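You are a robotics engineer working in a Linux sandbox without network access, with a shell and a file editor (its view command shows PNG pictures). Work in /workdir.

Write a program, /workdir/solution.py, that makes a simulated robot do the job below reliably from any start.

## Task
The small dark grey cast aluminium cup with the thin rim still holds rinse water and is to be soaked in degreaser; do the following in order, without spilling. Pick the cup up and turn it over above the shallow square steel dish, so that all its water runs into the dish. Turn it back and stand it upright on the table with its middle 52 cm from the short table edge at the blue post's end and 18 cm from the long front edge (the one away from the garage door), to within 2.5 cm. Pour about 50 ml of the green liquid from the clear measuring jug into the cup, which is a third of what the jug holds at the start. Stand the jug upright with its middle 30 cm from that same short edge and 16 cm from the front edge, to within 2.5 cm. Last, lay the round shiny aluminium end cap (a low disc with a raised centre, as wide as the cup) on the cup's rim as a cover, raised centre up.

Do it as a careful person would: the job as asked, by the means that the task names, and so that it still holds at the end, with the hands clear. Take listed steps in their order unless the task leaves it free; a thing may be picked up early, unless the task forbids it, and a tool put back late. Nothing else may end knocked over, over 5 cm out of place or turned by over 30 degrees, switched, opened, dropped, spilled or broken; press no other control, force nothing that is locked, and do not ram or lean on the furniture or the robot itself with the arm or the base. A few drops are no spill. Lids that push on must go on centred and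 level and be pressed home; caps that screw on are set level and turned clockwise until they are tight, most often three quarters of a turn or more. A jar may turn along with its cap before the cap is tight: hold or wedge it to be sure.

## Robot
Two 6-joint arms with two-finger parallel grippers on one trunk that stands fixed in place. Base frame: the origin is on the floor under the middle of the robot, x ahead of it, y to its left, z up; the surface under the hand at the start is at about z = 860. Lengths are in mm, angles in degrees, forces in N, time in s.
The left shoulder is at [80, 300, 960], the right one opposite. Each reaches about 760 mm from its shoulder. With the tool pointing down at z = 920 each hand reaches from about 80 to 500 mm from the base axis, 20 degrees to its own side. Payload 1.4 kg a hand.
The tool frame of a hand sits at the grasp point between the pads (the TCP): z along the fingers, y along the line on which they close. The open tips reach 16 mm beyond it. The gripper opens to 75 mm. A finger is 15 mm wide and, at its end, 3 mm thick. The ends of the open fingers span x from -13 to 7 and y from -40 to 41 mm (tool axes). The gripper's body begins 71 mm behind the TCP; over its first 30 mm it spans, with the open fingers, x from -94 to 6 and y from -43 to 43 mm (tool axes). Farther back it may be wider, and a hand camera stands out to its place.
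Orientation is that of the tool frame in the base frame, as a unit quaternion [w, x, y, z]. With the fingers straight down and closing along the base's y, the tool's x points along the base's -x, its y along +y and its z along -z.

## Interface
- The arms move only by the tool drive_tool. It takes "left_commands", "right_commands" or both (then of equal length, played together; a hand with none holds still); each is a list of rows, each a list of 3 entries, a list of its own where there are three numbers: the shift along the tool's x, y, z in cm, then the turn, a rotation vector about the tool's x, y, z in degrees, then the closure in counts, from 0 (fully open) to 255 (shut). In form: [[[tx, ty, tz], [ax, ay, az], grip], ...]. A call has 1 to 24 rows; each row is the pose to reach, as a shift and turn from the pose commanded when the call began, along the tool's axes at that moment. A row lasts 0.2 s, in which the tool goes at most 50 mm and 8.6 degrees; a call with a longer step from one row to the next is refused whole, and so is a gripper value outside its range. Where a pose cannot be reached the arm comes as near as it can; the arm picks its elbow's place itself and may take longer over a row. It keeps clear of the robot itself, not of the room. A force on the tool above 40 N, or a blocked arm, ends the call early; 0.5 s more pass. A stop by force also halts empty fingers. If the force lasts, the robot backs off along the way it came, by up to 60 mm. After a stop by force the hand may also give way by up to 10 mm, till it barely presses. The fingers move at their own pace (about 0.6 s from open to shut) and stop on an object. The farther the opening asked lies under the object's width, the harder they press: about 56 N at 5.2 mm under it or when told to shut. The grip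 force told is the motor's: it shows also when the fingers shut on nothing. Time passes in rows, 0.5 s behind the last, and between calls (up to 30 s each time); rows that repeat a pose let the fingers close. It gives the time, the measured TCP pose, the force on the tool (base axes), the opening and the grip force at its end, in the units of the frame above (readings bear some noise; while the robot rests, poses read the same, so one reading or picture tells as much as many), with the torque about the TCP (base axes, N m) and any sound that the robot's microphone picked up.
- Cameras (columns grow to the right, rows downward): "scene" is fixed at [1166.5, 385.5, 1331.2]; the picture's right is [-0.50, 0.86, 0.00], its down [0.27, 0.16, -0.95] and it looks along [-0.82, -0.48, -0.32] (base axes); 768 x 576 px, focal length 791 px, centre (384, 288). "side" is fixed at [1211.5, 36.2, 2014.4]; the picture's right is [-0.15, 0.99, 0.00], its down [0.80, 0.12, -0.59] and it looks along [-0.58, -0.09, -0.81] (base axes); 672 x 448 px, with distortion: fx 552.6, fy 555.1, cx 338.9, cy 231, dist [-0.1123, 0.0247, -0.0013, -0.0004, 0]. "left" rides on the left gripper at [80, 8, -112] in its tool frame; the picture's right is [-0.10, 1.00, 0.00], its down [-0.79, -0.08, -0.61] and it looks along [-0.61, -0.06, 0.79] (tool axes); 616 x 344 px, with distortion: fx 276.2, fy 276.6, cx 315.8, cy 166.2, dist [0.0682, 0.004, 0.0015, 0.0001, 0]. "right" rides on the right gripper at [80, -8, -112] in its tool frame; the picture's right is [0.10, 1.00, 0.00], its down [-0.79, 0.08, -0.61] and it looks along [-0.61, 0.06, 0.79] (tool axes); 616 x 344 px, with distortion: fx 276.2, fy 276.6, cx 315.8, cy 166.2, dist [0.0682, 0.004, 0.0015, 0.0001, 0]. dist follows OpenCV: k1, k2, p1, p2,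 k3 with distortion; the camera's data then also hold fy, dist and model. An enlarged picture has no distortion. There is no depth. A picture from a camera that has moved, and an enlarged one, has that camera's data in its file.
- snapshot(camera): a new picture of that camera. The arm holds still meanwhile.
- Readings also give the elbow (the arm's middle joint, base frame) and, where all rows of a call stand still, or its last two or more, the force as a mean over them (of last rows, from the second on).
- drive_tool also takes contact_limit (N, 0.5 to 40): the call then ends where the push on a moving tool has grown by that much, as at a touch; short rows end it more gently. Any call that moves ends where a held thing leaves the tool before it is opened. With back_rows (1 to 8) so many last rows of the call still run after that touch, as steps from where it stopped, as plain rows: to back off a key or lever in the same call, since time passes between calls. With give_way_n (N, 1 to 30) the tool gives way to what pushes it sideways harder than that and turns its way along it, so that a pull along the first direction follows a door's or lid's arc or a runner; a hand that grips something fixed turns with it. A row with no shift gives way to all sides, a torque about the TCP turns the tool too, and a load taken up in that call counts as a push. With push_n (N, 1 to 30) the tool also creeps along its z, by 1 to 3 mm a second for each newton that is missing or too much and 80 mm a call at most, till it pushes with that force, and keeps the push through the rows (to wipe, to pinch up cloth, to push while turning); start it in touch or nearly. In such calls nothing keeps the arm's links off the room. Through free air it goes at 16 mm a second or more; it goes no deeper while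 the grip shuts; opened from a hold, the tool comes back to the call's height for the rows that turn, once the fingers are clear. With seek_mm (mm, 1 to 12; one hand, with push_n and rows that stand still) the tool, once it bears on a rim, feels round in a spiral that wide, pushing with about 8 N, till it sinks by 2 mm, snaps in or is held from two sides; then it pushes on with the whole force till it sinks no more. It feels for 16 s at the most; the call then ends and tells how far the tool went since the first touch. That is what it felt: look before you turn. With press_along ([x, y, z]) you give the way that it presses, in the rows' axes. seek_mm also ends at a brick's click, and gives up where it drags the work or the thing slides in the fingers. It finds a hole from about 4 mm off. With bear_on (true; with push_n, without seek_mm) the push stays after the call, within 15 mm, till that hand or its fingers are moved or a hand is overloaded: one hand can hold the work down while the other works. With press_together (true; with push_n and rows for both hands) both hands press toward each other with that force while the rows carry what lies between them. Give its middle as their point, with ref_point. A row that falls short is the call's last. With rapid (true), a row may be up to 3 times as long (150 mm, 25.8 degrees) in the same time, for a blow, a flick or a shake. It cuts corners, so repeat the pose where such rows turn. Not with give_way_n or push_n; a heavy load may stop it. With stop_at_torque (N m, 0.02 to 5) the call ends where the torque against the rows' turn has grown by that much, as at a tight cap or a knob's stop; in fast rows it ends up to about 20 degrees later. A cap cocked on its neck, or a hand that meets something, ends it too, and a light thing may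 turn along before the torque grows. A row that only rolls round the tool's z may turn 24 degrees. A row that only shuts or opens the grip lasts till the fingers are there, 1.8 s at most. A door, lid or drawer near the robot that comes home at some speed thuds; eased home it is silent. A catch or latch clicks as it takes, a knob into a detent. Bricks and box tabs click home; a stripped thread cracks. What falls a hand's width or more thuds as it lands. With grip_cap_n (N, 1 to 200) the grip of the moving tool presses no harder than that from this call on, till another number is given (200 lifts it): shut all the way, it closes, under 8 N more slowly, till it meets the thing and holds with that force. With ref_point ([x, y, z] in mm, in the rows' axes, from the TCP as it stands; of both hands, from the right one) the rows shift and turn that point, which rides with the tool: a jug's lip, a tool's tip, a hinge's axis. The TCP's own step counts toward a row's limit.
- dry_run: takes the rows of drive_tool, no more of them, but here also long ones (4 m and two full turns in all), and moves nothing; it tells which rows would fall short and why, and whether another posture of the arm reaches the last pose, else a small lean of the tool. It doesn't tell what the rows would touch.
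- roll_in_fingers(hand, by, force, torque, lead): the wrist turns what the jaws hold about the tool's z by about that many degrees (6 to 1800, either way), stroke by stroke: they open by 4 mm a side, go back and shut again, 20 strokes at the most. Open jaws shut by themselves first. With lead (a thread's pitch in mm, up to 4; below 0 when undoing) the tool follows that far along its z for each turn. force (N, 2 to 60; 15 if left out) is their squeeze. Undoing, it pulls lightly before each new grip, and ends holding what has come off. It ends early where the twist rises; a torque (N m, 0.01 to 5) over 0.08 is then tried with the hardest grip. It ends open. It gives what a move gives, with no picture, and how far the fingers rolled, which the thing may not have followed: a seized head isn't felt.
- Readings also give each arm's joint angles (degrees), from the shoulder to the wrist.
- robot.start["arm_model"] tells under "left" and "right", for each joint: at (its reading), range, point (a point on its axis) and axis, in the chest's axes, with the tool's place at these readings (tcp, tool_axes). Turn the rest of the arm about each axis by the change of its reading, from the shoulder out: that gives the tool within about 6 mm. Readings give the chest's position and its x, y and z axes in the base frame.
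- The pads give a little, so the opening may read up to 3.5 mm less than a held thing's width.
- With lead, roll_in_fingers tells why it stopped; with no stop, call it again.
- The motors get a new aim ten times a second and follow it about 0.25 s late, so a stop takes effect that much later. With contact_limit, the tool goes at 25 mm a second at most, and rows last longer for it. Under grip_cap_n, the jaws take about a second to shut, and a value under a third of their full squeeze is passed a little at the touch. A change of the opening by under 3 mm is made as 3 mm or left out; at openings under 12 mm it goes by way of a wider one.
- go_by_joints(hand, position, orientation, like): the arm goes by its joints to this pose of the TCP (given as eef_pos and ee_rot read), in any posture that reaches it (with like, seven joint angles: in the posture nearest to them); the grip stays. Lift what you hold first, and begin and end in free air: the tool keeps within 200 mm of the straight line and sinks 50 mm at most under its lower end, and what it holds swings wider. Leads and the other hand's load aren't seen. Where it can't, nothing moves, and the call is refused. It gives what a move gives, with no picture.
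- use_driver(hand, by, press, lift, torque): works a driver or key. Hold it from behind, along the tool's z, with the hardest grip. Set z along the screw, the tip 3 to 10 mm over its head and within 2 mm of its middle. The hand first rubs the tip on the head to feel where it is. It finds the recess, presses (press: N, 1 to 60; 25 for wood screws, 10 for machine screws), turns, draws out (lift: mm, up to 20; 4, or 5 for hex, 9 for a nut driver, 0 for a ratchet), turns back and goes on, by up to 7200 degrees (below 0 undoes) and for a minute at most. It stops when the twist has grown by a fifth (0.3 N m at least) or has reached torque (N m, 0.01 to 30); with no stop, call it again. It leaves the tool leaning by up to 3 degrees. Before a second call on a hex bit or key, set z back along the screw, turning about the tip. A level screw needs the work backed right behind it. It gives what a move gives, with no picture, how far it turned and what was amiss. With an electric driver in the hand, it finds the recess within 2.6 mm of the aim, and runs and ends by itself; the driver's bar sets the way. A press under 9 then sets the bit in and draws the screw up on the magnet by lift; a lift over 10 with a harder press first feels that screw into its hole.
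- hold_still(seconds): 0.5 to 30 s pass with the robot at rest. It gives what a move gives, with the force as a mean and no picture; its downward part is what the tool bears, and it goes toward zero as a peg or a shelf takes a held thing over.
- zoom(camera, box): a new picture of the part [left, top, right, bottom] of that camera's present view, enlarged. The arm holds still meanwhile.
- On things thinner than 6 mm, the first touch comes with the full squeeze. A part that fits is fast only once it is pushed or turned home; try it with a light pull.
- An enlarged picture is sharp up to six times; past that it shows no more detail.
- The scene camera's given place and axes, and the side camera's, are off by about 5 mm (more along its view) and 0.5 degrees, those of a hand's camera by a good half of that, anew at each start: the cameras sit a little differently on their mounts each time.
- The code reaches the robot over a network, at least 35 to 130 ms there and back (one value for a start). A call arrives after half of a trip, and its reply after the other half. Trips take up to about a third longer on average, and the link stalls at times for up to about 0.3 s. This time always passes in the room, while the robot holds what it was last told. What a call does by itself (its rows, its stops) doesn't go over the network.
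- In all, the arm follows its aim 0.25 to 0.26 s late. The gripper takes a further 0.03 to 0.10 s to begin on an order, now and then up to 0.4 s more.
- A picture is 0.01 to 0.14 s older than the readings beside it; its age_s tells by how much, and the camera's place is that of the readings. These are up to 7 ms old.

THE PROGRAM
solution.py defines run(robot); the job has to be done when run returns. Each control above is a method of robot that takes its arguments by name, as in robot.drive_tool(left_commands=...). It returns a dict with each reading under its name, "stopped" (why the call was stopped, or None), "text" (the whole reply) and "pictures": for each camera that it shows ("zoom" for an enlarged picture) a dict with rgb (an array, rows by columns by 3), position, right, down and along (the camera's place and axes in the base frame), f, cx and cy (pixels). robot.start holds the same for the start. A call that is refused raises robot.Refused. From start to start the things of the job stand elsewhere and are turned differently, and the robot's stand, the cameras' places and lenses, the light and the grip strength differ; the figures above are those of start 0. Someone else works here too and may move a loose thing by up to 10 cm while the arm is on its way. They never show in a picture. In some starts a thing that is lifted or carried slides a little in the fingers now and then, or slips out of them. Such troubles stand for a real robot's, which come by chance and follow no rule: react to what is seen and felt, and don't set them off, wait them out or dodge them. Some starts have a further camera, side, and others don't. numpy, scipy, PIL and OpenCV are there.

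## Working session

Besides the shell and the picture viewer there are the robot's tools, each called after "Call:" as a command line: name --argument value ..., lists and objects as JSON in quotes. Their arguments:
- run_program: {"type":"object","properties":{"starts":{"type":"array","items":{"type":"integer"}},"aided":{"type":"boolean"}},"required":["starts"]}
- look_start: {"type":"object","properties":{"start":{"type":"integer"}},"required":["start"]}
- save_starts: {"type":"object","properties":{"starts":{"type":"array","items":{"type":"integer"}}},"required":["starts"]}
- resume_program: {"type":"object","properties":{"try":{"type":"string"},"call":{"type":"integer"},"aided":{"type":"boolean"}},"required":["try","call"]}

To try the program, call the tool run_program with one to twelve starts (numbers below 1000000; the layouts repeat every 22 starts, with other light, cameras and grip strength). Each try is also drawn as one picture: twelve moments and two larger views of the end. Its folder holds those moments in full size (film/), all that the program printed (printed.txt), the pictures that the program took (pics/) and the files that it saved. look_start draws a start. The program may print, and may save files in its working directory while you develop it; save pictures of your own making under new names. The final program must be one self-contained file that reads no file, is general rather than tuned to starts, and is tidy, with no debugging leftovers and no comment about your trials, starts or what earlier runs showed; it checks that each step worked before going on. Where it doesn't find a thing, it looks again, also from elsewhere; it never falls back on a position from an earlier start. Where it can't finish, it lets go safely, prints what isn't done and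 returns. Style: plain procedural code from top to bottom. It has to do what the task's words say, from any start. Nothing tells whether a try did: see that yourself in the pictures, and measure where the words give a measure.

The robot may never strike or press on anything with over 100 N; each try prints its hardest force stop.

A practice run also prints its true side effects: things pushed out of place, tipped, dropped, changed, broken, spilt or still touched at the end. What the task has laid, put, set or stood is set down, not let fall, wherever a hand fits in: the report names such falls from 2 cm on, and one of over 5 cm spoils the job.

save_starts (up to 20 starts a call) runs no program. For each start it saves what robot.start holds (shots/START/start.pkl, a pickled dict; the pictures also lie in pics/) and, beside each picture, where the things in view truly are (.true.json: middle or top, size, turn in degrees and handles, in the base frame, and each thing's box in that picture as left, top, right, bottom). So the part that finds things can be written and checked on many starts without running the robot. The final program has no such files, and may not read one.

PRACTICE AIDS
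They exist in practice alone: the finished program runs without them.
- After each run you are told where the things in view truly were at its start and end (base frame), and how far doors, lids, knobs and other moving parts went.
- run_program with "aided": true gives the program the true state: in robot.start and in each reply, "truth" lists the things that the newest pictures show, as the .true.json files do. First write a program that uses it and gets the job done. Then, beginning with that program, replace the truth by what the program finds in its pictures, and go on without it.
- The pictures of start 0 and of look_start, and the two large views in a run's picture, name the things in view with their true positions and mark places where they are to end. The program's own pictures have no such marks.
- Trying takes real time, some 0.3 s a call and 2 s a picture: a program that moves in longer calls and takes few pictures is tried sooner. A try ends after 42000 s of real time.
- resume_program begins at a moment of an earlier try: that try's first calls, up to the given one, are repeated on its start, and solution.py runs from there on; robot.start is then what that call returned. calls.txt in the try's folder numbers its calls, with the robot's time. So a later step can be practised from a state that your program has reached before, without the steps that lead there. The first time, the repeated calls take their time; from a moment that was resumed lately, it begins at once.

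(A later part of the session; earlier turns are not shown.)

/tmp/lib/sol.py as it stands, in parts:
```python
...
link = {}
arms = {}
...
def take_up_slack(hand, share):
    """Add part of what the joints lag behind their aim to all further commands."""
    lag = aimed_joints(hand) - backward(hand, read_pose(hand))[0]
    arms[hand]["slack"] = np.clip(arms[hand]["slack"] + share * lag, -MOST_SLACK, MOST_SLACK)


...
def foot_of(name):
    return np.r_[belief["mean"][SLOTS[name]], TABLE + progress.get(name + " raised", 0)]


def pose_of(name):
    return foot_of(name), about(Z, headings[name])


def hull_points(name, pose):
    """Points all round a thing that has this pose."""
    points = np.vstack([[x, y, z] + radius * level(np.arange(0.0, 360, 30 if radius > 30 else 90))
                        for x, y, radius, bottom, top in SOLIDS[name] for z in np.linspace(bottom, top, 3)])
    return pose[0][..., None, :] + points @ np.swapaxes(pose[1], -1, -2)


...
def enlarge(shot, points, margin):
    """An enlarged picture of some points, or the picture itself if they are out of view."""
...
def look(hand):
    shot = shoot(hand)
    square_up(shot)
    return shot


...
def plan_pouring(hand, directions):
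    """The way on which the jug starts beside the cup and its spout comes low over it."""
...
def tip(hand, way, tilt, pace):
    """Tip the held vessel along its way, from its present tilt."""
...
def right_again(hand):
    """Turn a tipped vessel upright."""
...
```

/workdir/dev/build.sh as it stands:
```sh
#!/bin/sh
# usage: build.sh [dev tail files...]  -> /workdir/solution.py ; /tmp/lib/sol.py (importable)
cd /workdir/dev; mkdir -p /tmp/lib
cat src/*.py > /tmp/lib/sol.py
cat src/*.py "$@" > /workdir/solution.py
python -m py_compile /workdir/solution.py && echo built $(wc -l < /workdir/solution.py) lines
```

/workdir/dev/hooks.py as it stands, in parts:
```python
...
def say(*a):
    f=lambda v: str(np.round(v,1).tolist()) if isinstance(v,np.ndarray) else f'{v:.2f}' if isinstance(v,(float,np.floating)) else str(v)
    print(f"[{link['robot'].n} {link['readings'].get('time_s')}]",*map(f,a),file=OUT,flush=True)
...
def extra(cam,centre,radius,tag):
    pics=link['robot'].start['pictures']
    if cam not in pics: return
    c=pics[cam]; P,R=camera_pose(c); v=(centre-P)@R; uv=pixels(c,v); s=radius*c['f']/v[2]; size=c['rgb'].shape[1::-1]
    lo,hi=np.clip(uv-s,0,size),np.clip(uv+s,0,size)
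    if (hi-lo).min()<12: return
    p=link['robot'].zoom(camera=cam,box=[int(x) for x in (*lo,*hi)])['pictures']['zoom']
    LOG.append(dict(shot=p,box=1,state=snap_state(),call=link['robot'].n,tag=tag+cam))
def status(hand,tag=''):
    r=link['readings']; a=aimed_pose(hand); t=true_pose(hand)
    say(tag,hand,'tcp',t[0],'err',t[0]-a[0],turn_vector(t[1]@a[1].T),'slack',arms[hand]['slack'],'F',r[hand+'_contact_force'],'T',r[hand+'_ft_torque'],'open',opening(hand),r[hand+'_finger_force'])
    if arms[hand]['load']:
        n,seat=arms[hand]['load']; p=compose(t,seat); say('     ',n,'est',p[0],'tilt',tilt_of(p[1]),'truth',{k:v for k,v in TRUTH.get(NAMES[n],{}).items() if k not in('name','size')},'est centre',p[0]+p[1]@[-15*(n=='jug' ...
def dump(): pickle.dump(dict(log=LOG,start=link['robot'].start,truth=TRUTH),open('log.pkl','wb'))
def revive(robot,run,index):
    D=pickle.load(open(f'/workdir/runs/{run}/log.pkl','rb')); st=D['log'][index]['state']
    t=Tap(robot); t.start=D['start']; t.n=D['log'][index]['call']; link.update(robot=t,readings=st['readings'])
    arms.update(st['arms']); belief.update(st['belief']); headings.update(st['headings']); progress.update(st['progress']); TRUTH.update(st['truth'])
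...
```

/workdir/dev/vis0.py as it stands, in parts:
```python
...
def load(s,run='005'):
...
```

```bash
cd /workdir/dev && for s in 0 1 12; do echo == $s; tail -3 ../runs/013_start$s/dev.txt | cut -c1-200; tail -4 ../runs/013_start$s/calls.txt | cut -c1-600; done; echo; echo == 6; tail -6 ../runs/013_start6/dev.txt | cut -c1-200; echo == 16; tail -24 ../runs/013_start16/dev.txt | cut -c1-250;  echo == 7; tail -12 ../runs/013_start7/dev.txt | cut -c1-250
```

```text
== 0
[21 26.9]  fit 9 jug at [582.8, 105.0, 861.5] moved [-3.2, -8.0, 1.5] [0.0, 0.0, 0.0] q 0.43 seen 0.95
[21 26.9]  fit 9 jug at [582.8, 105.0, 861.5] moved [-0.0, 0.0, -0.0] [-0.0, 0.0, -0.1] q 0.43 seen 0.95
[22 31.1] TROUBLE the left arm stopped: left hand out of reach, approached as far as the arm can
19 26.9 s drive_tool
20 27.1 s snapshot
21 27.3 s zoom
22 31.1 s drive_tool
== 1
[24 30.8]  fit 11 jug at [574.6, 351.9, 864.6] moved [-9.4, -0.1, 4.6] [0.0, 0.0, 0.0] q 0.61 seen 0.90
[24 30.8]  fit 11 jug at [574.7, 351.9, 864.6] moved [0.0, 0.0, -0.0] [0.0, 0.0, 0.2] q 0.61 seen 0.90
[25 34.1] TROUBLE the left arm stopped: left hand out of reach, approached as far as the arm can
22 30.8 s drive_tool
23 30.9 s snapshot
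24 31.1 s zoom
25 34.1 s drive_tool
== 12
[41 58.8]  fit 21 cap at [590.5, -236.6, 857.5] moved [2.5, -1.6, -2.5] [0.0, 0.0, 0.0] q 0.16 seen 1.00
[44 64.0]  fit 23 cap at [747.8, 105.7, 858.3] moved [5.8, 8.2, -1.7] [0.0, 0.0, 0.0] q 0.12 seen 1.00
[51 76.1] TROUBLE the right arm stopped: right hand out of reach, approached as far as the arm can
48 71.7 s snapshot
49 73.8 s drive_tool
50 73.9 s snapshot
51 76.1 s drive_tool

== 6
[53 61.6]  fit 25 cup at [580.6, -21.9, 860.1] moved [1.2, -1.3, -0.0] [-0.6, -0.4, -0.0] q 0.81 seen 0.55
[53 61.6]  fit 25 cup at [580.8, -22.1, 860.7] moved [1.4, -1.5, 0.5] [-0.3, -2.2, 0.0] q 0.82 seen 0.54
[60 68.0]  fit 27 cup at [581.0, -21.7, 884.0] moved [0.3, -0.0, -0.4] [0.5, -0.1, 0.0] q 0.83 seen 0.55
[60 68.0]  fit 27 cup at [581.3, -21.5, 883.9] moved [0.5, 0.2, -0.4] [0.8, 0.1, 0.0] q 0.83 seen 0.55
[69 87.8]  fit 29 dish at [539.8, -180.5, 858.2] moved [-1.7, -4.0, -1.8] [0.0, 0.0, 0.2] q 0.66 seen 0.41
[69 87.8] TROUBLE the cup is not seen above the dish
== 16
[57 69.5]  fit 27 cup at [581.9, -138.3, 859.3] moved [1.6, -1.1, -0.5] [-0.9, 1.2, 0.0] q 0.83 seen 0.57
[63 74.6]  fit 29 cup at [579.5, -138.9, 880.2] moved [0.3, 0.2, 0.1] [0.7, -0.2, 0.0] q 0.80 seen 0.56
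[63 74.6]  fit 29 cup at [578.7, -140.0, 880.1] moved [-0.5, -0.9, 0.1] [-1.3, 0.0, -0.0] q 0.82 seen 0.55
[70 92.3]  fit 31 dish at [562.4, -291.9, 863.8] moved [2.5, -9.3, 3.8] [0.0, 0.0, -1.1] q 0.62 seen 0.62
[72 92.3]  fit 33 cup at [564.2, -254.1, 886.5] moved [0.7, -1.5, -1.2] [-1.6, -1.2, -0.0] q 0.65 seen 0.57
[72 92.3]  fit 33 cup at [564.7, -253.7, 887.5] moved [0.9, -1.0, -0.4] [-1.5, -3.7, -0.1] q 0.66 seen 0.55
[73 99.6] tilt 30 right tcp [565.0, -256.2, 932.0] err [1.0, -3.3, -8.5] [-1.3, 1.0, -0.4] slack [-0.1, -0.0, -0.5, -0.6, -1.1, 0.1] F [7.3, 1.9, -0.5] T [-0.05, 0.03, -0.03] open 61.60 54.60
[73 99.6]       cup est [564.3, -237.0, 896.4] tilt 28.63 truth {'centre': [564.0, -248.0, 921.0], 'yaw': -144.0, 'tilt': 28, 'foot_top_z': [876.0, 966.0]} est centre [563.8, -250.2, 920.5]
[76 106.4] tilt 40 right tcp [562.8, -253.1, 934.7] err [-1.1, 0.7, 0.4] [-0.4, 0.2, 0.1] slack [-0.1, -1.4, -0.1, -0.7, 0.2, 0.1] F [3.1, 0.2, -1.5] T [-0.04, 0.01, -0.05] open 61.60 54.80
[76 106.4]       cup est [562.9, -227.6, 903.3] tilt 39.62 truth {'centre': [562.0, -244.0, 925.0], 'yaw': -146.0, 'tilt': 39, 'foot_top_z': [876.0, 975.0]} est centre [561.9, -245.1, 924.5]
[77 111.2] tilt 50 right tcp [564.1, -257.5, 933.7] err [0.2, -1.8, 1.8] [-0.6, -0.1, 0.1] slack [-0.2, -1.3, -0.1, -0.9, 0.5, 0.1] F [5.5, 0.4, -0.4] T [-0.05, 0.05, -0.04] open 61.60 54.80
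[77 111.2]       cup est [564.5, -227.0, 907.1] tilt 49.37 truth {'centre': [563.0, -247.0, 926.0], 'yaw': -151.0, 'tilt': 48, 'foot_top_z': [874.0, 978.0]} est centre [563.2, -247.9, 925.0]
[79 116.2] tilt 60 right tcp [563.6, -259.2, 928.6] err [-0.1, -0.5, 3.7] [-0.6, -0.4, 0.1] slack [-0.2, -1.3, 0.2, -1.2, 0.8, 0.3] F [3.8, 0.1, -0.6] T [-0.08, -0.02, -0.03] open 61.60 54.00
[79 116.2]       cup est [564.4, -224.5, 907.8] tilt 59.46 truth {'centre': [563.0, -248.0, 923.0], 'yaw': -157.0, 'tilt': 58, 'foot_top_z': [870.0, 975.0]} est centre [562.9, -248.1, 921.8]
[80 121.3] tilt 70 right tcp [565.3, -264.0, 929.3] err [1.8, -1.7, 7.8] [-0.5, -1.5, -0.1] slack [-0.3, -1.0, 0.2, -1.3, 1.1, 0.4] F [1.0, 0.7, 0.3] T [-0.09, 0.01, 0.01] open 61.60 54.60
[80 121.3]       cup est [566.6, -226.3, 914.9] tilt 69.62 truth {'centre': [565.0, -251.0, 926.0], 'yaw': -164.0, 'tilt': 68, 'foot_top_z': [874.0, 977.0]} est centre [564.8, -252.0, 924.5]
[81 126.3] tilt 80 right tcp [563.7, -267.5, 922.5] err [0.5, -0.8, 5.2] [-0.6, -0.9, -0.3] slack [-0.2, -0.3, 0.1, -0.9, 1.2, 0.5] F [0.5, 0.4, 1.1] T [-0.09, 0.06, 0.0] open 61.60 53.90
[81 126.3]       cup est [565.0, -227.9, 914.8] tilt 79.41 truth {'centre': [564.0, -254.0, 921.0], 'yaw': -173.0, 'tilt': 78, 'foot_top_z': [872.0, 971.0]} est centre [563.2, -254.8, 919.8]
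[83 131.3] tilt 90 right tcp [562.6, -272.7, 915.5] err [-0.3, -0.9, -0.9] [0.1, 0.1, 0.1] slack [-0.3, 0.3, -0.3, -0.5, 1.6, 0.3] F [-4.8, 2.0, -1.3] T [-0.06, 0.02, -0.01] open 61.60 54.30
[83 131.3]       cup est [563.6, -232.3, 915.2] tilt 90.07 truth {'centre': [563.0, -259.0, 916.0], 'yaw': 177.0, 'tilt': 89, 'foot_top_z': [871.0, 961.0]} est centre [562.0, -259.7, 915.2]
[84 136.2] tilt 100 right tcp [562.7, -277.2, 934.2] err [0.2, 0.1, -0.2] [-0.3, -0.1, -0.3] slack [-0.2, 0.2, -0.2, -0.7, 1.5, 0.5] F [-1.4, 1.4, -1.3] T [-0.07, 0.01, -0.03] open 61.60 53.30
[84 136.2]       cup est [564.0, -237.3, 940.7] tilt 99.70 truth {'centre': [563.0, -264.0, 936.0], 'yaw': 168.0, 'tilt': 97, 'foot_top_z': [889.0, 984.0]} est centre [562.2, -264.3, 936.0]
[85 136.2] stopped stopped in row 11 (right hand): the held thing left the tool; the commanded pose is now the measured one
[85 139.4] TROUBLE the right arm stopped: stopped in row 11 (right hand): the held thing left the tool; the commanded pose is now the measured one
== 7
[283 432.9]  fit 100 cap at [639.1, -53.3, 859.6] moved [-3.4, -0.8, -0.4] [0.0, 0.0, 0.0] q 0.48 seen 1.00
[287 436.1]  fit 102 cap at [642.5, -52.1, 859.9] moved [0.4, 0.6, -0.3] [0.2, -1.1, -0.0] q 0.51 seen 0.83
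[287 436.1]  fit 102 cap at [643.9, -51.2, 859.7] moved [1.8, 1.5, -0.5] [0.3, -2.0, -0.0] q 0.53 seen 0.83
[293 441.7]  fit 104 cap at [643.0, -53.0, 881.0] moved [1.4, -0.0, -0.7] [-0.8, -0.5, -0.0] q 0.47 seen 0.83
[293 441.7]  fit 104 cap at [647.0, -51.7, 880.2] moved [5.4, 1.3, -1.5] [0.4, -0.9, 0.0] q 0.49 seen 0.83
[301 451.0]  fit 106 cap at [577.7, 49.2, 945.0] moved [0.8, 0.6, -0.2] [-0.6, 0.0, 0.0] q 0.46 seen 0.83
[301 451.0]  fit 106 cap at [583.7, 51.9, 943.6] moved [5.4, 3.1, -0.8] [1.4, -1.1, 0.0] q 0.52 seen 0.84
[303 451.0]  fit 108 cup at [581.2, 46.7, 860.2] moved [1.7, -1.6, 0.2] [0.0, 0.0, 0.0] q 0.53 seen 0.84
[310 457.7]  fit 110 cap at [580.2, 48.3, 924.2] moved [1.7, 1.1, -0.4] [-0.7, -0.9, -0.0] q 0.49 seen 0.85
[310 457.7]  fit 110 cap at [583.2, 50.2, 923.5] moved [3.8, 2.4, -1.0] [1.4, -0.9, -0.0] q 0.52 seen 0.84
[312 457.7]  fit 112 cup at [582.7, 47.2, 859.6] moved [3.0, -0.9, -0.4] [0.0, 0.0, 0.0] q 0.41 seen 0.91
[312 457.7] TROUBLE the cap is not seen above the cup
```

View /workdir/runs/013_start16/film.png

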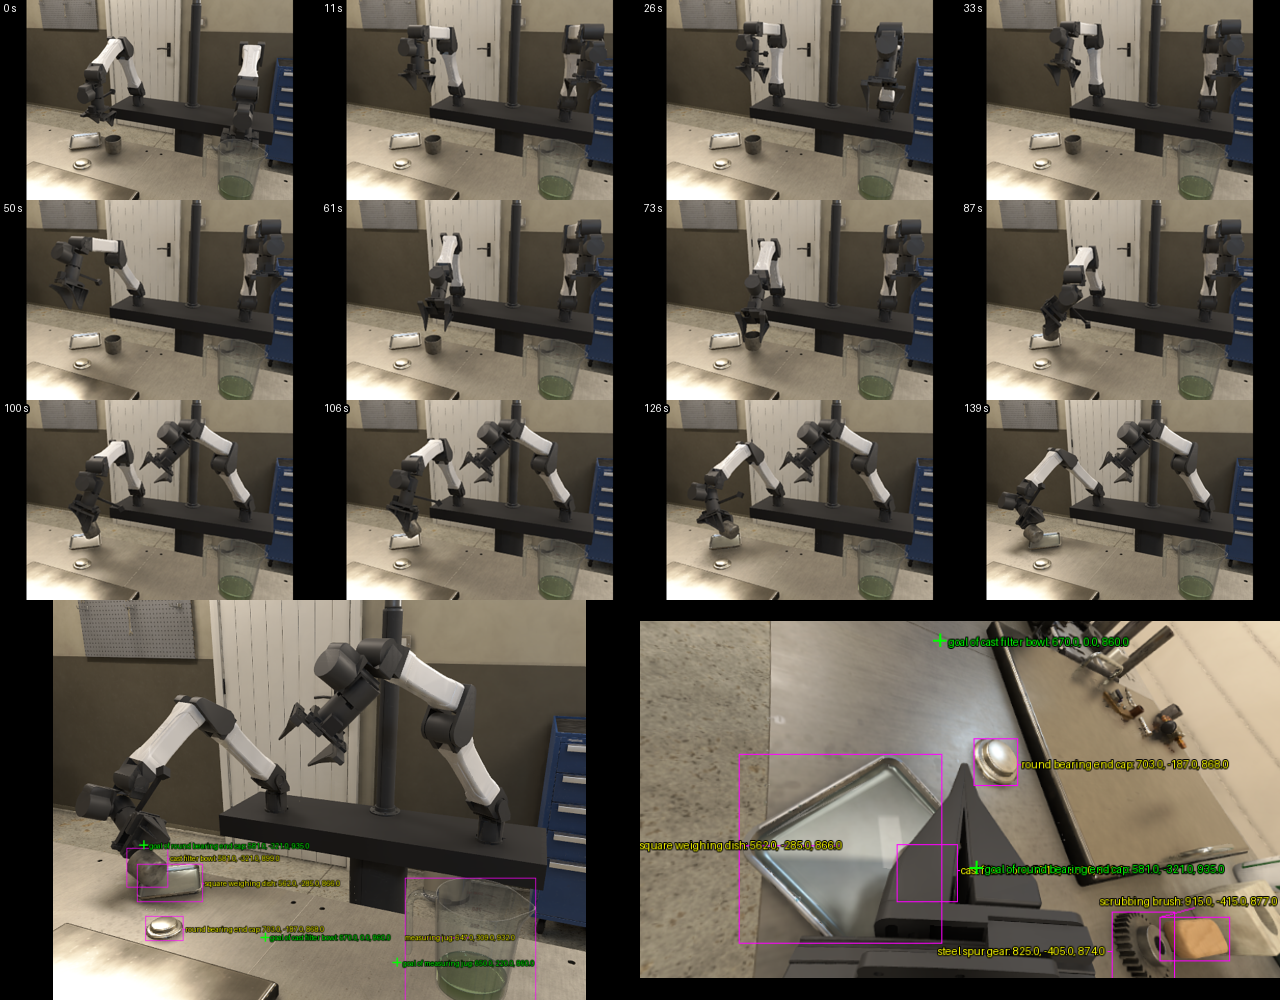

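```bash
cd /workdir/dev && grep -l "left the tool" ../runs/*/dev.txt ../runs/*/printed.txt; grep -h -B3 "left the tool" ../runs/009*/printed.txt ../runs/009*/dev.txt 2>/dev/null | cut -c1-250 | head; ls ../runs/013_start16/film ../runs/013_start16/pics | head -80 | tr '\n' ' '; grep -h "open 6" ../runs/01*/dev.txt | grep "tilt 100" | cut -c1-220; cat ../runs/008_start16/printed.txt | tail -20 | cut -c1-200
```

```text
../runs/009_start2/dev.txt
../runs/013_start16/dev.txt
../runs/009_start2/printed.txt
../runs/013_start16/printed.txt
    ~~~~~^^^^^^^^^^^^^^^^^^^^
  File "solution.py", line 275, in drive
    raise Trouble(f"the {hand} arm stopped: {reason}")
<run_path>.Trouble: the right arm stopped: stopped in row 2 (right hand): the held thing left the tool; the commanded pose is now the measured one
--
[174 229.1]  fit 59 cap at [609.6, -163.1, 860.2] moved [-1.4, -3.1, 0.2] [0.0, 0.0, 0.0] q 0.68 seen 1.00
[180 234.1]  fit 61 cap at [612.2, -162.1, 859.2] moved [2.5, 0.9, -0.8] [0.0, 0.0, 0.0] q 0.67 seen 1.00
[186 240.3]  fit 62 cap at [610.0, -163.6, 859.7] moved [-0.7, -1.8, -0.4] [-0.9, -1.7, 0.5] q 0.57 seen 0.81
[188 241.9] stopped stopped in row 2 (right hand): the held thing left the tool; the commanded pose is now the measured one
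../runs/013_start16/film: 00_0s.png 01_11s.png 02_26s.png 03_33s.png 04_50s.png 05_61s.png 06_73s.png 07_87s.png 08_100s.png 09_106s.png 10_126s.png 11_139s.png  ../runs/013_start16/pics: 000_left.json 000_left.png 000_right.json 000_right.png 000_scene.json 000_scene.png 000_side.json 000_side.png 005_left.json 005_left.png 007_left.json 007_left.png 010_left.json 010_left.png 012_left.json 012_left.png 014_right.json 014_right.png 017_right.json 017_right.png 019_right.json 019_right.png 021_right.json 021_right.png 024_left.json 024_left.png 025_zoom.json 025_zoom.png 029_right.json 029_right.png 030_zoom.json 030_zoom.png 032_right.json 032_right.png 033_zoom.json 033_zoom.png 036_right.json 036_right.png 037_zoom.json 037_zoom.png 039_right.json 039_right.png 040_zoom.json 040_zoom.png 044_right.json 044_right.png 045_zoom.json 045_zoom.png 050_right.json 050_right.png 051_zoom.json 051_zoom.png 058_right.json 058_right.png 059_zoom.json 059_zoom.png 063_right.json 063_right.png 064_zoom.json 064_zoom.png 066_right.json 066_right.png 067_zoom.json 067_zoom.png 073_right.json [82 107.9] tilt 100 right tcp [456.6, -177.6, 933.6] err [0.6, -0.2, -0.3] [-0.8, -0.6, -0.0] slack [-0.2, -0.1, -0.3, -0.5, 1.1, 0.2] F [-3.4, 2.8, -0.3] T [-0.13, 0.02, -0.03] open 61.60 57.40
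[85 110.7] tilt 100 right tcp [539.8, -165.2, 926.6] err [1.3, -0.8, -0.7] [-0.8, -0.5, -0.4] slack [-0.2, 0.3, -0.6, -0.3, 1.1, 0.3] F [-6.0, 1.8, -1.3] T [-0.08, 0.02, -0.05] open 62.40 53.20
[84 136.2] tilt 100 right tcp [562.7, -277.2, 934.2] err [0.2, 0.1, -0.2] [-0.3, -0.1, -0.3] slack [-0.2, 0.2, -0.2, -0.7, 1.5, 0.5] F [-1.4, 1.4, -1.3] T [-0.07, 0.01, -0.03] open 61.60 53.30
[86 136.2] tilt 100 right tcp [475.2, -157.4, 934.7] err [0.7, -0.8, -0.5] [-0.1, -0.1, -0.1] slack [-0.2, 0.5, -0.8, 0.4, 1.7, 0.0] F [-3.9, 2.1, -1.6] T [-0.1, 0.03, -0.03] open 61.40 53.30
```

```bash
cd /workdir/dev && python show.py 013_start16 3 600 emptyscene 33 013_start6:29 013_start7:112 013_start7:110
```

```text
(no output)
```

View /tmp/a.png

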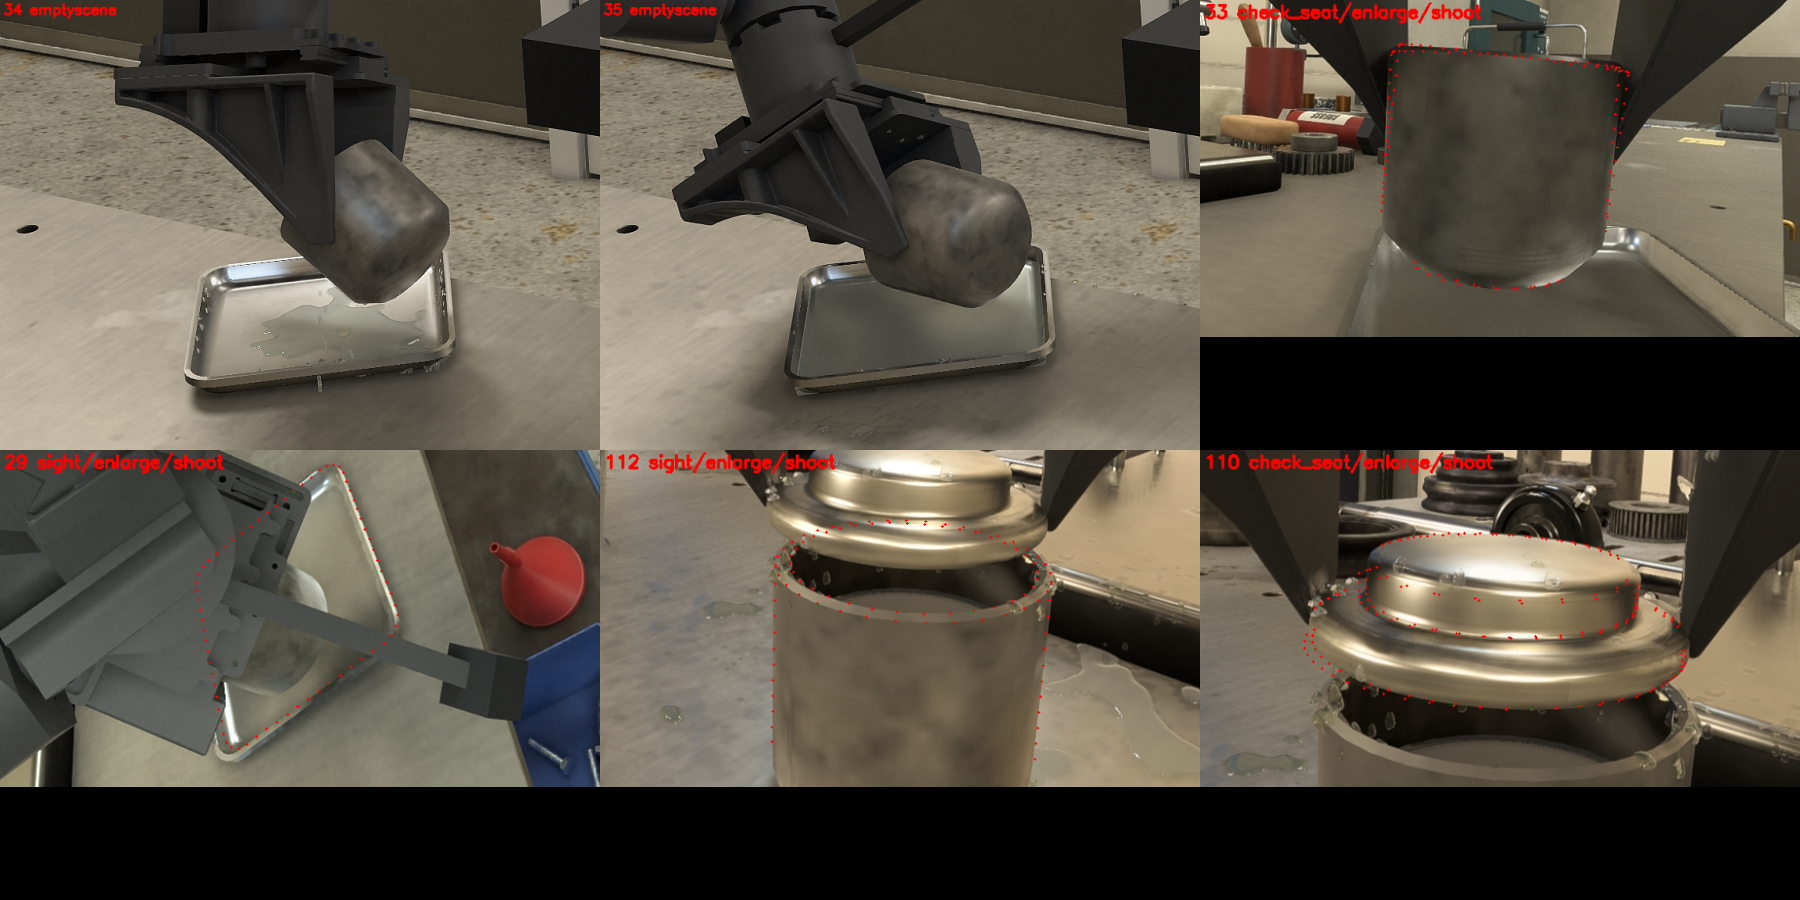

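```bash
cd /workdir/dev && python show.py 013_start7 | tr ' ' '\n' | sed -n 52,100p | tr '\n' ' '; echo; grep -n -A1 "tilt \(0\|35\|52\|60\|68\|72\|74\|74.5\) left\|way\|corner" ../runs/013_start7/dev.txt | grep -v "^--" | cut -c1-290 | sed 's/slack.*F \[/F [/' ; grep "jug at" ../runs/013_start7/dev.txt | cut -c1-170
```

```text
51:sight/enlarge/shoot 52:sight/look/shoot 53:sight/enlarge/shoot 54:check_seat/look/shoot 55:check_seat/enlarge/shoot 56:check_seat/look/shoot 57:check_seat/enlarge/shoot 58:check_seat/look/shoot 59:check_seat/enlarge/shoot 60:check_seat/look/shoot 61:check_seat/enlarge/shoot 62:check_seat/look/shoot 63:check_seat/enlarge/shoot 64:pour/look/shoot 65:pour/enlarge/shoot 66:pour/enlarge/shoot 67:pour/enlarge/shoot 68:pour/enlarge/shoot 69:pour/enlarge/shoot 70:pourscene 71:pour/enlarge/shoot 72:pour/enlarge/shoot 73:pour/enlarge/shoot 74:pour/enlarge/shoot 75:pour/enlarge/shoot 76:pourscene 77:pour/enlarge/shoot 78:pour/enlarge/shoot 79:run/look/shoot 80:run/enlarge/shoot 81:check_seat/look/shoot 82:check_seat/enlarge/shoot 83:check_seat/look/shoot 84:check_seat/enlarge/shoot 85:sight/look/shoot 86:sight/enlarge/shoot 87:sight/look/shoot 88:sight/enlarge/shoot 89:sight/look/shoot 90:sight/enlarge/shoot 91:sight/look/shoot 92:sight/enlarge/shoot 93:sight/look/shoot 94:sight/enlarge/shoot 95:sight/look/shoot 96:sight/enlarge/shoot 97:sight/look/shoot 98:sight/enlarge/shoot 99:sight/look/shoot 
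10:[34 46.3] corner [5.0, -2.0] jug [ 4.9 -3.5] dish [ 3.6 -2.1] cup [4.2 2.1] cap [ 5.7 -2.9]
11-[42 54.2]  fit 19 cup at [612.1, 66.7, 859.7] moved [-1.1, -1.4, -0.3] [0.0, 0.0, 0.0] q 0.71 seen 0.99
48:[119 203.2] corner [5.0, -2.0] jug [ 4.1 -2.1] dish [-0.3 -3.8] cup [-2.4 -1.2] cap [ 1.4 -3.2]
49-[122 206.0]  fit 41 dish at [468.9, -167.2, 866.1] moved [-8.8, 0.5, 6.1] [0.0, 0.0, -0.3] q 0.71 seen 1.00
56:[159 263.8] tilt 0 left tcp [409.9, -71.4, 948.1] err [-0.1, 0.6, -0.9] [0.2, -0.0, 0.1] F [-1.1, 2.4, -2.8] T [-0.14, 0.29, 0.05] open 9.40 55.00
57-[159 263.8]       jug est [484.5, -13.5, 873.3] tilt 0.20 truth {'centre': [475.0, -24.0, 935.0], 'yaw': -142.0, 'tilt': 3, 'foot_top_z': [858.0, 1012.0], 'handles': [[411.0, -73.0, 945.0]]} est centre [472.0, -22.1, 945.8]
60:[162 269.2] tilt 35 left tcp [421.3, -64.4, 1014.1] err [0.7, 0.0, -11.6] [1.2, -0.7, -0.0] F [-2.5, 0.6, -4.6] T [-0.12, 0.07, 0.03] open 9.40 55.20
61-[162 269.2]       jug est [449.9, -37.0, 893.5] tilt 33.72 truth {'centre': [468.0, -27.0, 962.0], 'yaw': -139.0, 'tilt': 33, 'foot_top_z': [850.0, 1073.0], 'handles': [[421.0, -69.0, 1011.0]]} est centre [473.3, -22.1, 962.1]
64:[169 280.2] tilt 52 left tcp [440.1, -38.9, 1055.0] err [-0.5, 1.5, 13.1] [-0.4, -1.9, 0.2] F [-2.5, 1.5, -3.6] T [-0.02, 0.08, 0.07] open 9.40 54.90
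65-[169 280.2]       jug est [443.2, -44.6, 928.8] tilt 50.63 truth {'centre': [477.0, -20.0, 987.0], 'yaw': -145.0, 'tilt': 51, 'foot_top_z': [873.0, 1100.0], 'handles': [[440.0, -45.0, 1054.0]]} est centre [480.9, -17.2, 986.4]
68:[176 288.6] tilt 60 left tcp [449.2, -30.7, 1044.1] err [0.4, -0.5, -0.5] [0.2, -0.2, 0.4] F [-1.5, 1.3, -1.8] T [0.0, 0.05, 0.05] open 9.40 54.80
69-[176 288.6]       jug est [437.8, -47.2, 920.0] tilt 59.73 truth {'centre': [478.0, -19.0, 971.0], 'yaw': -148.0, 'tilt': 60, 'foot_top_z': [859.0, 1083.0], 'handles': [[449.0, -37.0, 1044.0]]} est centre [483.2, -16.1, 969.5]
72:[179 291.6] tilt 60 left tcp [447.2, -25.6, 1045.4] err [0.9, -1.8, 2.4] [-0.0, -0.2, 0.6] F [-0.6, -1.4, -0.7] T [0.03, 0.08, 0.09] open 9.40 55.40
73-[179 291.6]       jug est [438.4, -49.1, 923.0] tilt 59.86 truth {'centre': [478.0, -18.0, 973.0], 'yaw': -154.0, 'tilt': 61, 'foot_top_z': [858.0, 1088.0], 'handles': [[448.0, -32.0, 1046.0]]} est centre [483.7, -17.6, 972.4]
76:[186 295.8] way 34.06 [158.0, 156.0, 152.0, 148.0, 144.0, 138.0, 130.0, 122.0, 114.0, 104.0, 94.0, 82.0, 72.0, 62.0, 62.0, 62.0, 62.0, 62.0] eye [49.6, -226.5, 314.6]
77-[187 300.6] tilt 63 left tcp [450.1, -20.4, 1046.7] err [-0.3, 0.2, 2.1] [-0.1, -0.5, 0.1] F [-0.5, -1.3, -0.7] T [0.04, 0.1, 0.09] open 9.40 54.90
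85:[199 317.6] tilt 68 left tcp [458.4, -14.4, 1050.0] err [-1.0, 0.1, -1.8] [0.1, 0.3, -0.2] F [-5.5, 0.5, -2.5] T [0.0, 0.03, 0.05] open 9.40 55.30
86-[199 317.6]       jug est [435.1, -46.7, 931.2] tilt 68.21 truth {'centre': [481.0, -14.0, 974.0], 'yaw': -158.0, 'tilt': 69, 'foot_top_z': [863.0, 1085.0], 'handles': [[460.0, -21.0, 1051.0]]} est centre [486.5, -12.4, 972.1]
93:[212 333.6] tilt 72 left tcp [467.3, -9.9, 1062.1] err [0.2, -0.6, 2.0] [-0.2, -0.2, -0.1] F [-4.9, 1.5, -1.8] T [0.02, 0.05, 0.03] open 9.40 55.20
94-[212 333.6]       jug est [438.4, -47.4, 946.1] tilt 71.91 truth {'centre': [486.0, -13.0, 985.0], 'yaw': -163.0, 'tilt': 73, 'foot_top_z': [876.0, 1094.0], 'handles': [[468.0, -16.0, 1064.0]]} est centre [491.6, -11.4, 982.9]
97:[219 341.8] tilt 74 left tcp [471.0, -6.4, 1063.5] err [-0.2, 0.2, -0.4] [0.0, -0.0, 0.1] F [-5.0, 0.8, -2.1] T [0.04, 0.0, 0.07] open 9.40 55.10
98-[219 341.8]       jug est [438.4, -45.8, 949.1] tilt 73.98 truth {'centre': [487.0, -11.0, 987.0], 'yaw': -163.0, 'tilt': 75, 'foot_top_z': [879.0, 1094.0], 'handles': [[472.0, -13.0, 1066.0]]} est centre [492.6, -8.9, 983.6]
99:[222 345.4] tilt 74.5 left tcp [472.3, -5.6, 1067.5] err [0.1, 0.4, 2.7] [-0.2, -0.2, -0.3] F [-2.9, -0.9, -0.4] T [0.06, 0.09, 0.01] open 9.40 54.80
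100-[222 345.4]       jug est [439.0, -45.7, 953.6] tilt 74.43 truth {'centre': [488.0, -11.0, 990.0], 'yaw': -165.0, 'tilt': 75, 'foot_top_z': [883.0, 1097.0], 'handles': [[473.0, -12.0, 1070.0]]} est centre [493.7, -9.0, 987.6]
103:[226 356.3] tilt 0 left tcp [400.4, -55.9, 956.3] err [2.0, -0.1, 3.6] [-1.3, 2.0, 0.8] F [0.7, 0.9, 0.3] T [-0.07, 0.22, -0.02] open 9.40 54.90
104-[226 356.3]       jug est [484.8, -14.4, 873.7] tilt 2.40 truth {'centre': [472.0, -19.0, 943.0], 'yaw': -150.0, 'tilt': 3, 'foot_top_z': [865.0, 1020.0], 'handles': [[402.0, -58.0, 954.0]]} est centre [475.1, -21.3, 946.7]
110:[253 403.6] corner [5.0, -2.0] jug [ 2.  -0.6] dish [-2.2 -2.5] cup [1.  0.1] cap [ 1.7 -3. ]
111-[256 406.0]  fit 88 jug at [557.4, 271.5, 860.5] moved [-0.8, -1.9, 0.5] [-0.0, -0.0, 0.1] q 0.53 seen 0.81
[21 26.5]  fit 9 jug at [507.3, 532.2, 861.5] moved [8.3, -14.8, 1.5] [0.0, 0.0, 0.0] q 0.05 seen 0.96
[21 26.5]  fit 9 jug at [506.1, 532.7, 863.1] moved [-1.2, 0.5, 1.7] [-0.0, -0.0, -0.8] q 0.18 seen 1.00
[24 29.6]  fit 11 jug at [536.7, 326.4, 863.3] moved [-4.3, -3.6, 3.3] [0.0, 0.0, 0.0] q 0.59 seen 0.90
[24 29.6]  fit 11 jug at [536.7, 326.4, 863.3] moved [-0.1, -0.0, 0.0] [-0.0, -0.0, -0.1] q 0.59 seen 0.90
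[131 214.1]  fit 47 jug at [534.4, 328.4, 862.0] moved [-1.6, 0.8, 2.0] [0.0, 0.0, 0.6] q 0.54 seen 0.93
[138 226.6]  fit 49 jug at [532.4, 327.8, 863.0] moved [-3.3, -0.1, 3.0] [-0.0, 0.0, -0.9] q 0.53 seen 0.71
[142 230.0]  fit 51 jug at [532.2, 330.1, 860.6] moved [-1.7, 2.4, 0.6] [-0.0, -0.0, 0.6] q 0.43 seen 0.67
[161 263.8]  fit 55 jug at [486.6, -12.9, 865.5] moved [2.2, 0.6, -7.8] [0.5, 3.3, -2.0] q 0.45 seen 0.60
[161 263.8]  fit 55 jug at [485.9, -11.1, 861.6] moved [1.5, 2.4, -11.7] [1.0, 2.8, -2.1] q 0.48 seen 0.61
[167 272.5]  fit 57 jug at [450.9, -39.4, 911.9] moved [2.0, -1.8, 0.2] [0.7, 0.8, -6.6] q 0.50 seen 0.41
[167 272.5]  fit 57 jug at [447.6, -41.0, 904.5] moved [0.1, -1.1, 0.5] [2.7, 0.4, 4.0] q 0.56 seen 0.38
[175 284.5]  fit 59 jug at [442.6, -46.3, 919.1] moved [-1.8, -5.3, -4.0] [-1.1, 1.6, -2.1] q 0.37 seen 0.40
[175 284.5]  fit 59 jug at [442.2, -46.0, 917.8] moved [0.8, -0.4, 0.6] [0.8, 1.5, 2.0] q 0.47 seen 0.38
[178 288.6]  fit 61 jug at [439.6, -49.7, 923.4] moved [-1.0, -7.8, -1.2] [-1.8, 0.9, 0.1] q 0.33 seen 0.40
[178 288.6]  fit 61 jug at [438.5, -47.7, 920.8] moved [0.7, -0.4, 0.9] [2.8, 1.0, 1.1] q 0.41 seen 0.37
[185 295.8]  fit 63 jug at [435.7, -46.5, 922.9] moved [-2.6, -4.8, 0.4] [-2.1, 0.5, -2.7] q 0.28 seen 0.43
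[185 295.8]  fit 63 jug at [436.4, -45.9, 918.4] moved [0.3, 1.7, -0.7] [0.7, 0.2, -0.4] q 0.39 seen 0.40
[237 372.0]  fit 82 jug at [557.2, 266.8, 880.8] moved [4.6, -5.8, -8.4] [-1.5, 2.0, -2.7] q 0.53 seen 0.57
[237 372.0]  fit 82 jug at [557.3, 266.9, 880.8] moved [2.2, -7.2, -2.9] [-0.7, -0.9, -4.9] q 0.62 seen 0.59
[242 377.1]  fit 84 jug at [555.4, 274.3, 871.7] moved [4.7, -5.5, -6.7] [-3.0, 2.1, -3.4] q 0.49 seen 0.53
[242 377.1]  fit 84 jug at [555.9, 275.8, 871.0] moved [0.1, 1.2, 1.0] [-0.8, -0.1, 0.2] q 0.58 seen 0.57
[252 400.4]  fit 86 jug at [558.2, 273.5, 860.1] moved [0.6, 1.6, 0.1] [0.0, 0.0, -0.5] q 0.54 seen 0.84
[256 406.0]  fit 88 jug at [557.4, 271.5, 860.5] moved [-0.8, -1.9, 0.5] [-0.0, -0.0, 0.1] q 0.53 seen 0.81
```

```bash
cd /workdir/dev && python show.py 013_start7 4 470 63 66 68 69 71 72 73 74 75 77 78 80 70 76 55 84
```

```text
(no output)
```

View /tmp/a.png

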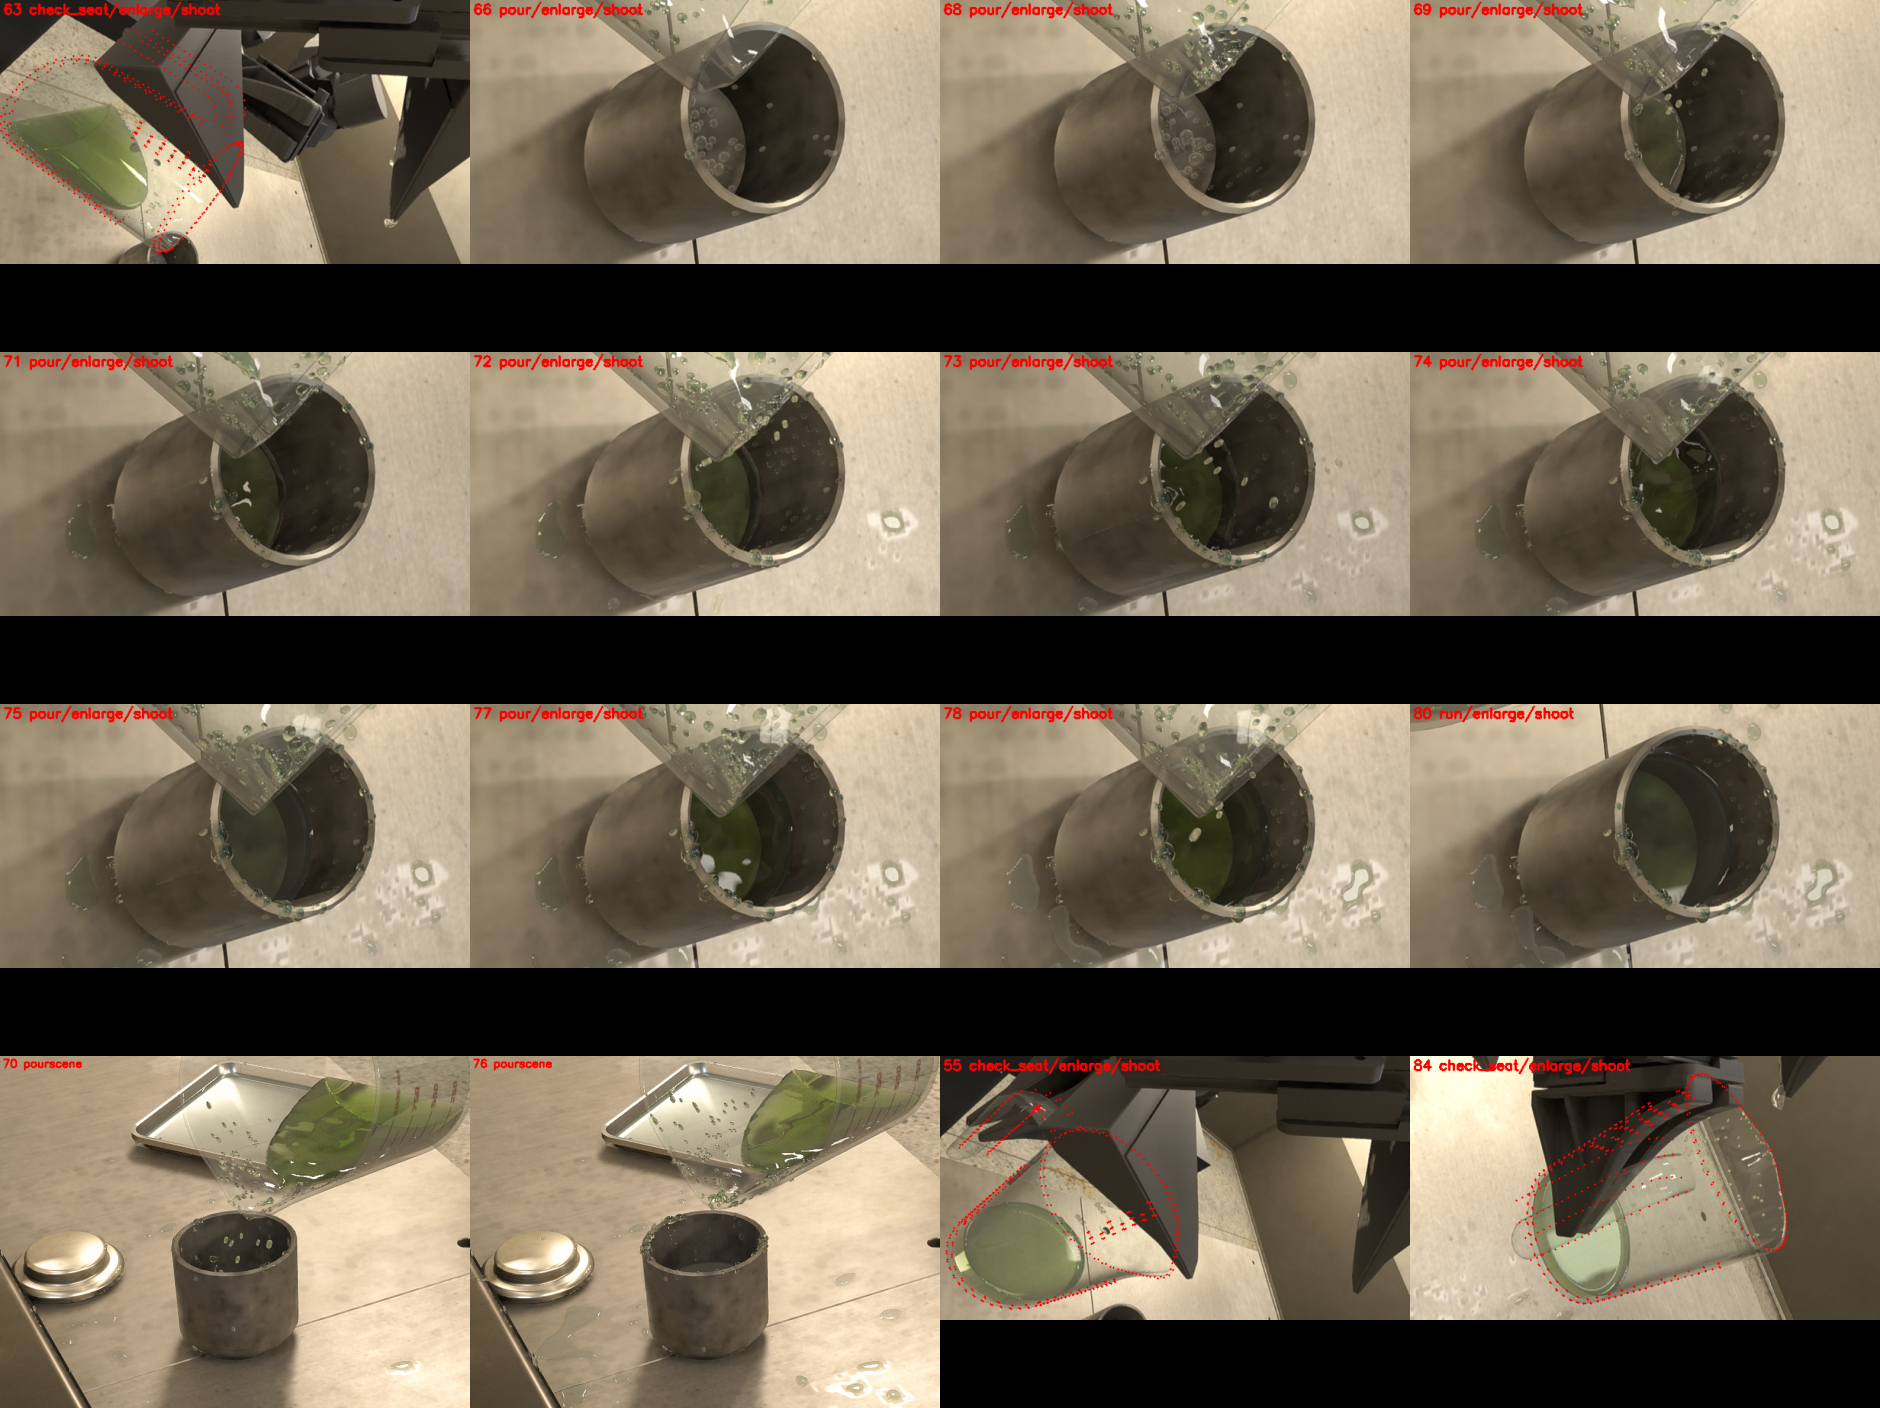

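```bash
cd /workdir/dev && python - <<'EOF'
import pickle
L=pickle.load(open('/workdir/runs/013_start7/log.pkl','rb'))['log']; print(L[64]['call'],L[64]['tag'])
EOF
sed -n 184,188p ../runs/013_start7/calls.txt
cat > x6.py <<'EOF'
def run(robot):
    revive(robot,'013_start7',64); R=link['robot']
    try:
        way=plan_pouring('left',[arms['left']['way']['direction']]); shot=look('right'); P=hull_points('cup',pose_of('cup'))
        take_up_slack('left',0.5); tip('left',way,PRE,0.1); status('left','pre')
        take_up_slack('left',0.5); tip('left',way,TOP,PACE); status('left','top')
        for i in range(N):
            extra('scene',foot_of('cup')+60*Z,90,'pour'); enlarge(shot,P,6); say('t'); time.sleep(WAIT)
        tip('left',way,55,0.5); status('left','back'); R.hold_still(seconds=2); enlarge(shot,P,6)
        right_again('left'); enlarge(shot,P,6); enlarge(shot,P,110); extra('scene',foot_of('cup')+30*Z,170,'end')
    except Trouble as e: say('TROUBLE',e); print(e)
    finally: dump()
import time
EOF
echo "PRE=62; TOP=75; PACE=0.3; N=6; WAIT=0.3" > /tmp/p.py; ./build.sh hooks.py x6.py /tmp/p.py
```

```text
186 pour/look/shoot
184 295.9 s snapshot
185 296.1 s zoom
186 297.1 s snapshot
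187 300.6 s drive_tool
188 302.7 s hold_still
built 1411 lines
```

Call:
resume_program --try "013_start7" --call 186 --aided true

```text
start 7: the program ran to its end; ended at 319 s after 25 calls; force stops 0; side effects: measuring jug is still touched; picture: runs/014_start7/film.png
truly, at the start (base frame, mm): cast filter bowl middle [609.0, 66.0, 888.0], turned -143.0 degrees; square weighing dish middle [478.0, -164.0, 866.0], turned -53.0 degrees; table front strip top [525.0, -220.0, 860.0], turned -90.0 degrees; measuring jug middle [533.0, 315.0, 932.0], turned -90.0 degrees; round bearing end cap middle [640.0, -50.0, 868.0], turned -90.0 degrees; set-screw shaft collar middle [700.0, -430.0, 867.0], turned -90.0 degrees; steel spur gear middle [725.0, -355.0, 874.0], turned -90.0 degrees; tin with rust-guard oil middle [715.0, -545.0, 882.0], turned -90.0 degrees; scrubbing brush middle [815.0, -365.0, 877.0], turned -8.0 degrees; push-type grease gun middle [822.0, -455.0, 879.0], turned 2.0 degrees
truly, at the end (base frame, mm): cast filter bowl middle [578.0, 49.0, 888.0], turned -146.0 degrees; square weighing dish middle [478.0, -164.0, 866.0], turned -53.0 degrees; table front strip top [525.0, -220.0, 860.0], turned -90.0 degrees; measuring jug middle [471.0, -19.0, 941.0], turned -151.0 degrees; round bearing end cap middle [640.0, -50.0, 868.0], turned -90.0 degrees; steel spur gear middle [725.0, -355.0, 874.0], turned -90.0 degrees; bearing inner ring middle [821.0, 213.0, 892.0], turned to 0.0 degrees (shut 0.0, open 360.0); stainless tank lid middle [950.0, -82.0, 891.0], turned -90.0 degrees; black pillow block bearing middle [823.0, 213.0, 893.0], turned -90.0 degrees
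truly, parts that move: bearing inner ring turns from 0 (shut) to 360 (open) degrees: 0 at the start, 0 to 0 on the way, 0 at the end; short puller jaw turns from -4 (shut) to 45 (open) degrees: -0 at the start, -0 to -0 on the way, -0 at the end; long puller jaw turns from -4 (shut) to 45 (open) degrees: -0 at the start, -0 to -0 on the way, -0 at the end
```

```bash
cd /workdir/dev && grep -v "jug est" ../runs/014_start7/dev.txt | cut -c1-120; python show.py 014_start7 4 470 1-16
```

```text
[188 299.3] pre left tcp [448.7, -20.8, 1046.9] err [0.0, 1.0, 2.6] [-0.0, -0.4, 0.1] slack [0.3, -1.0, -0.4, -3.2, -0.5
[189 302.0] top left tcp [469.3, -5.0, 1063.8] err [-3.9, 0.2, -2.0] [0.3, -0.4, -0.2] slack [0.2, -0.8, -0.3, -3.3, -0.
[191 302.0] t
[193 302.0] t
[195 302.0] t
[197 302.0] t
[199 302.0] t
[201 302.0] t
[202 307.7] back left tcp [441.7, -27.5, 1038.4] err [3.9, 1.6, -2.5] [-0.5, 0.1, 0.1] slack [0.2, -0.8, -0.3, -3.3, -0.
```

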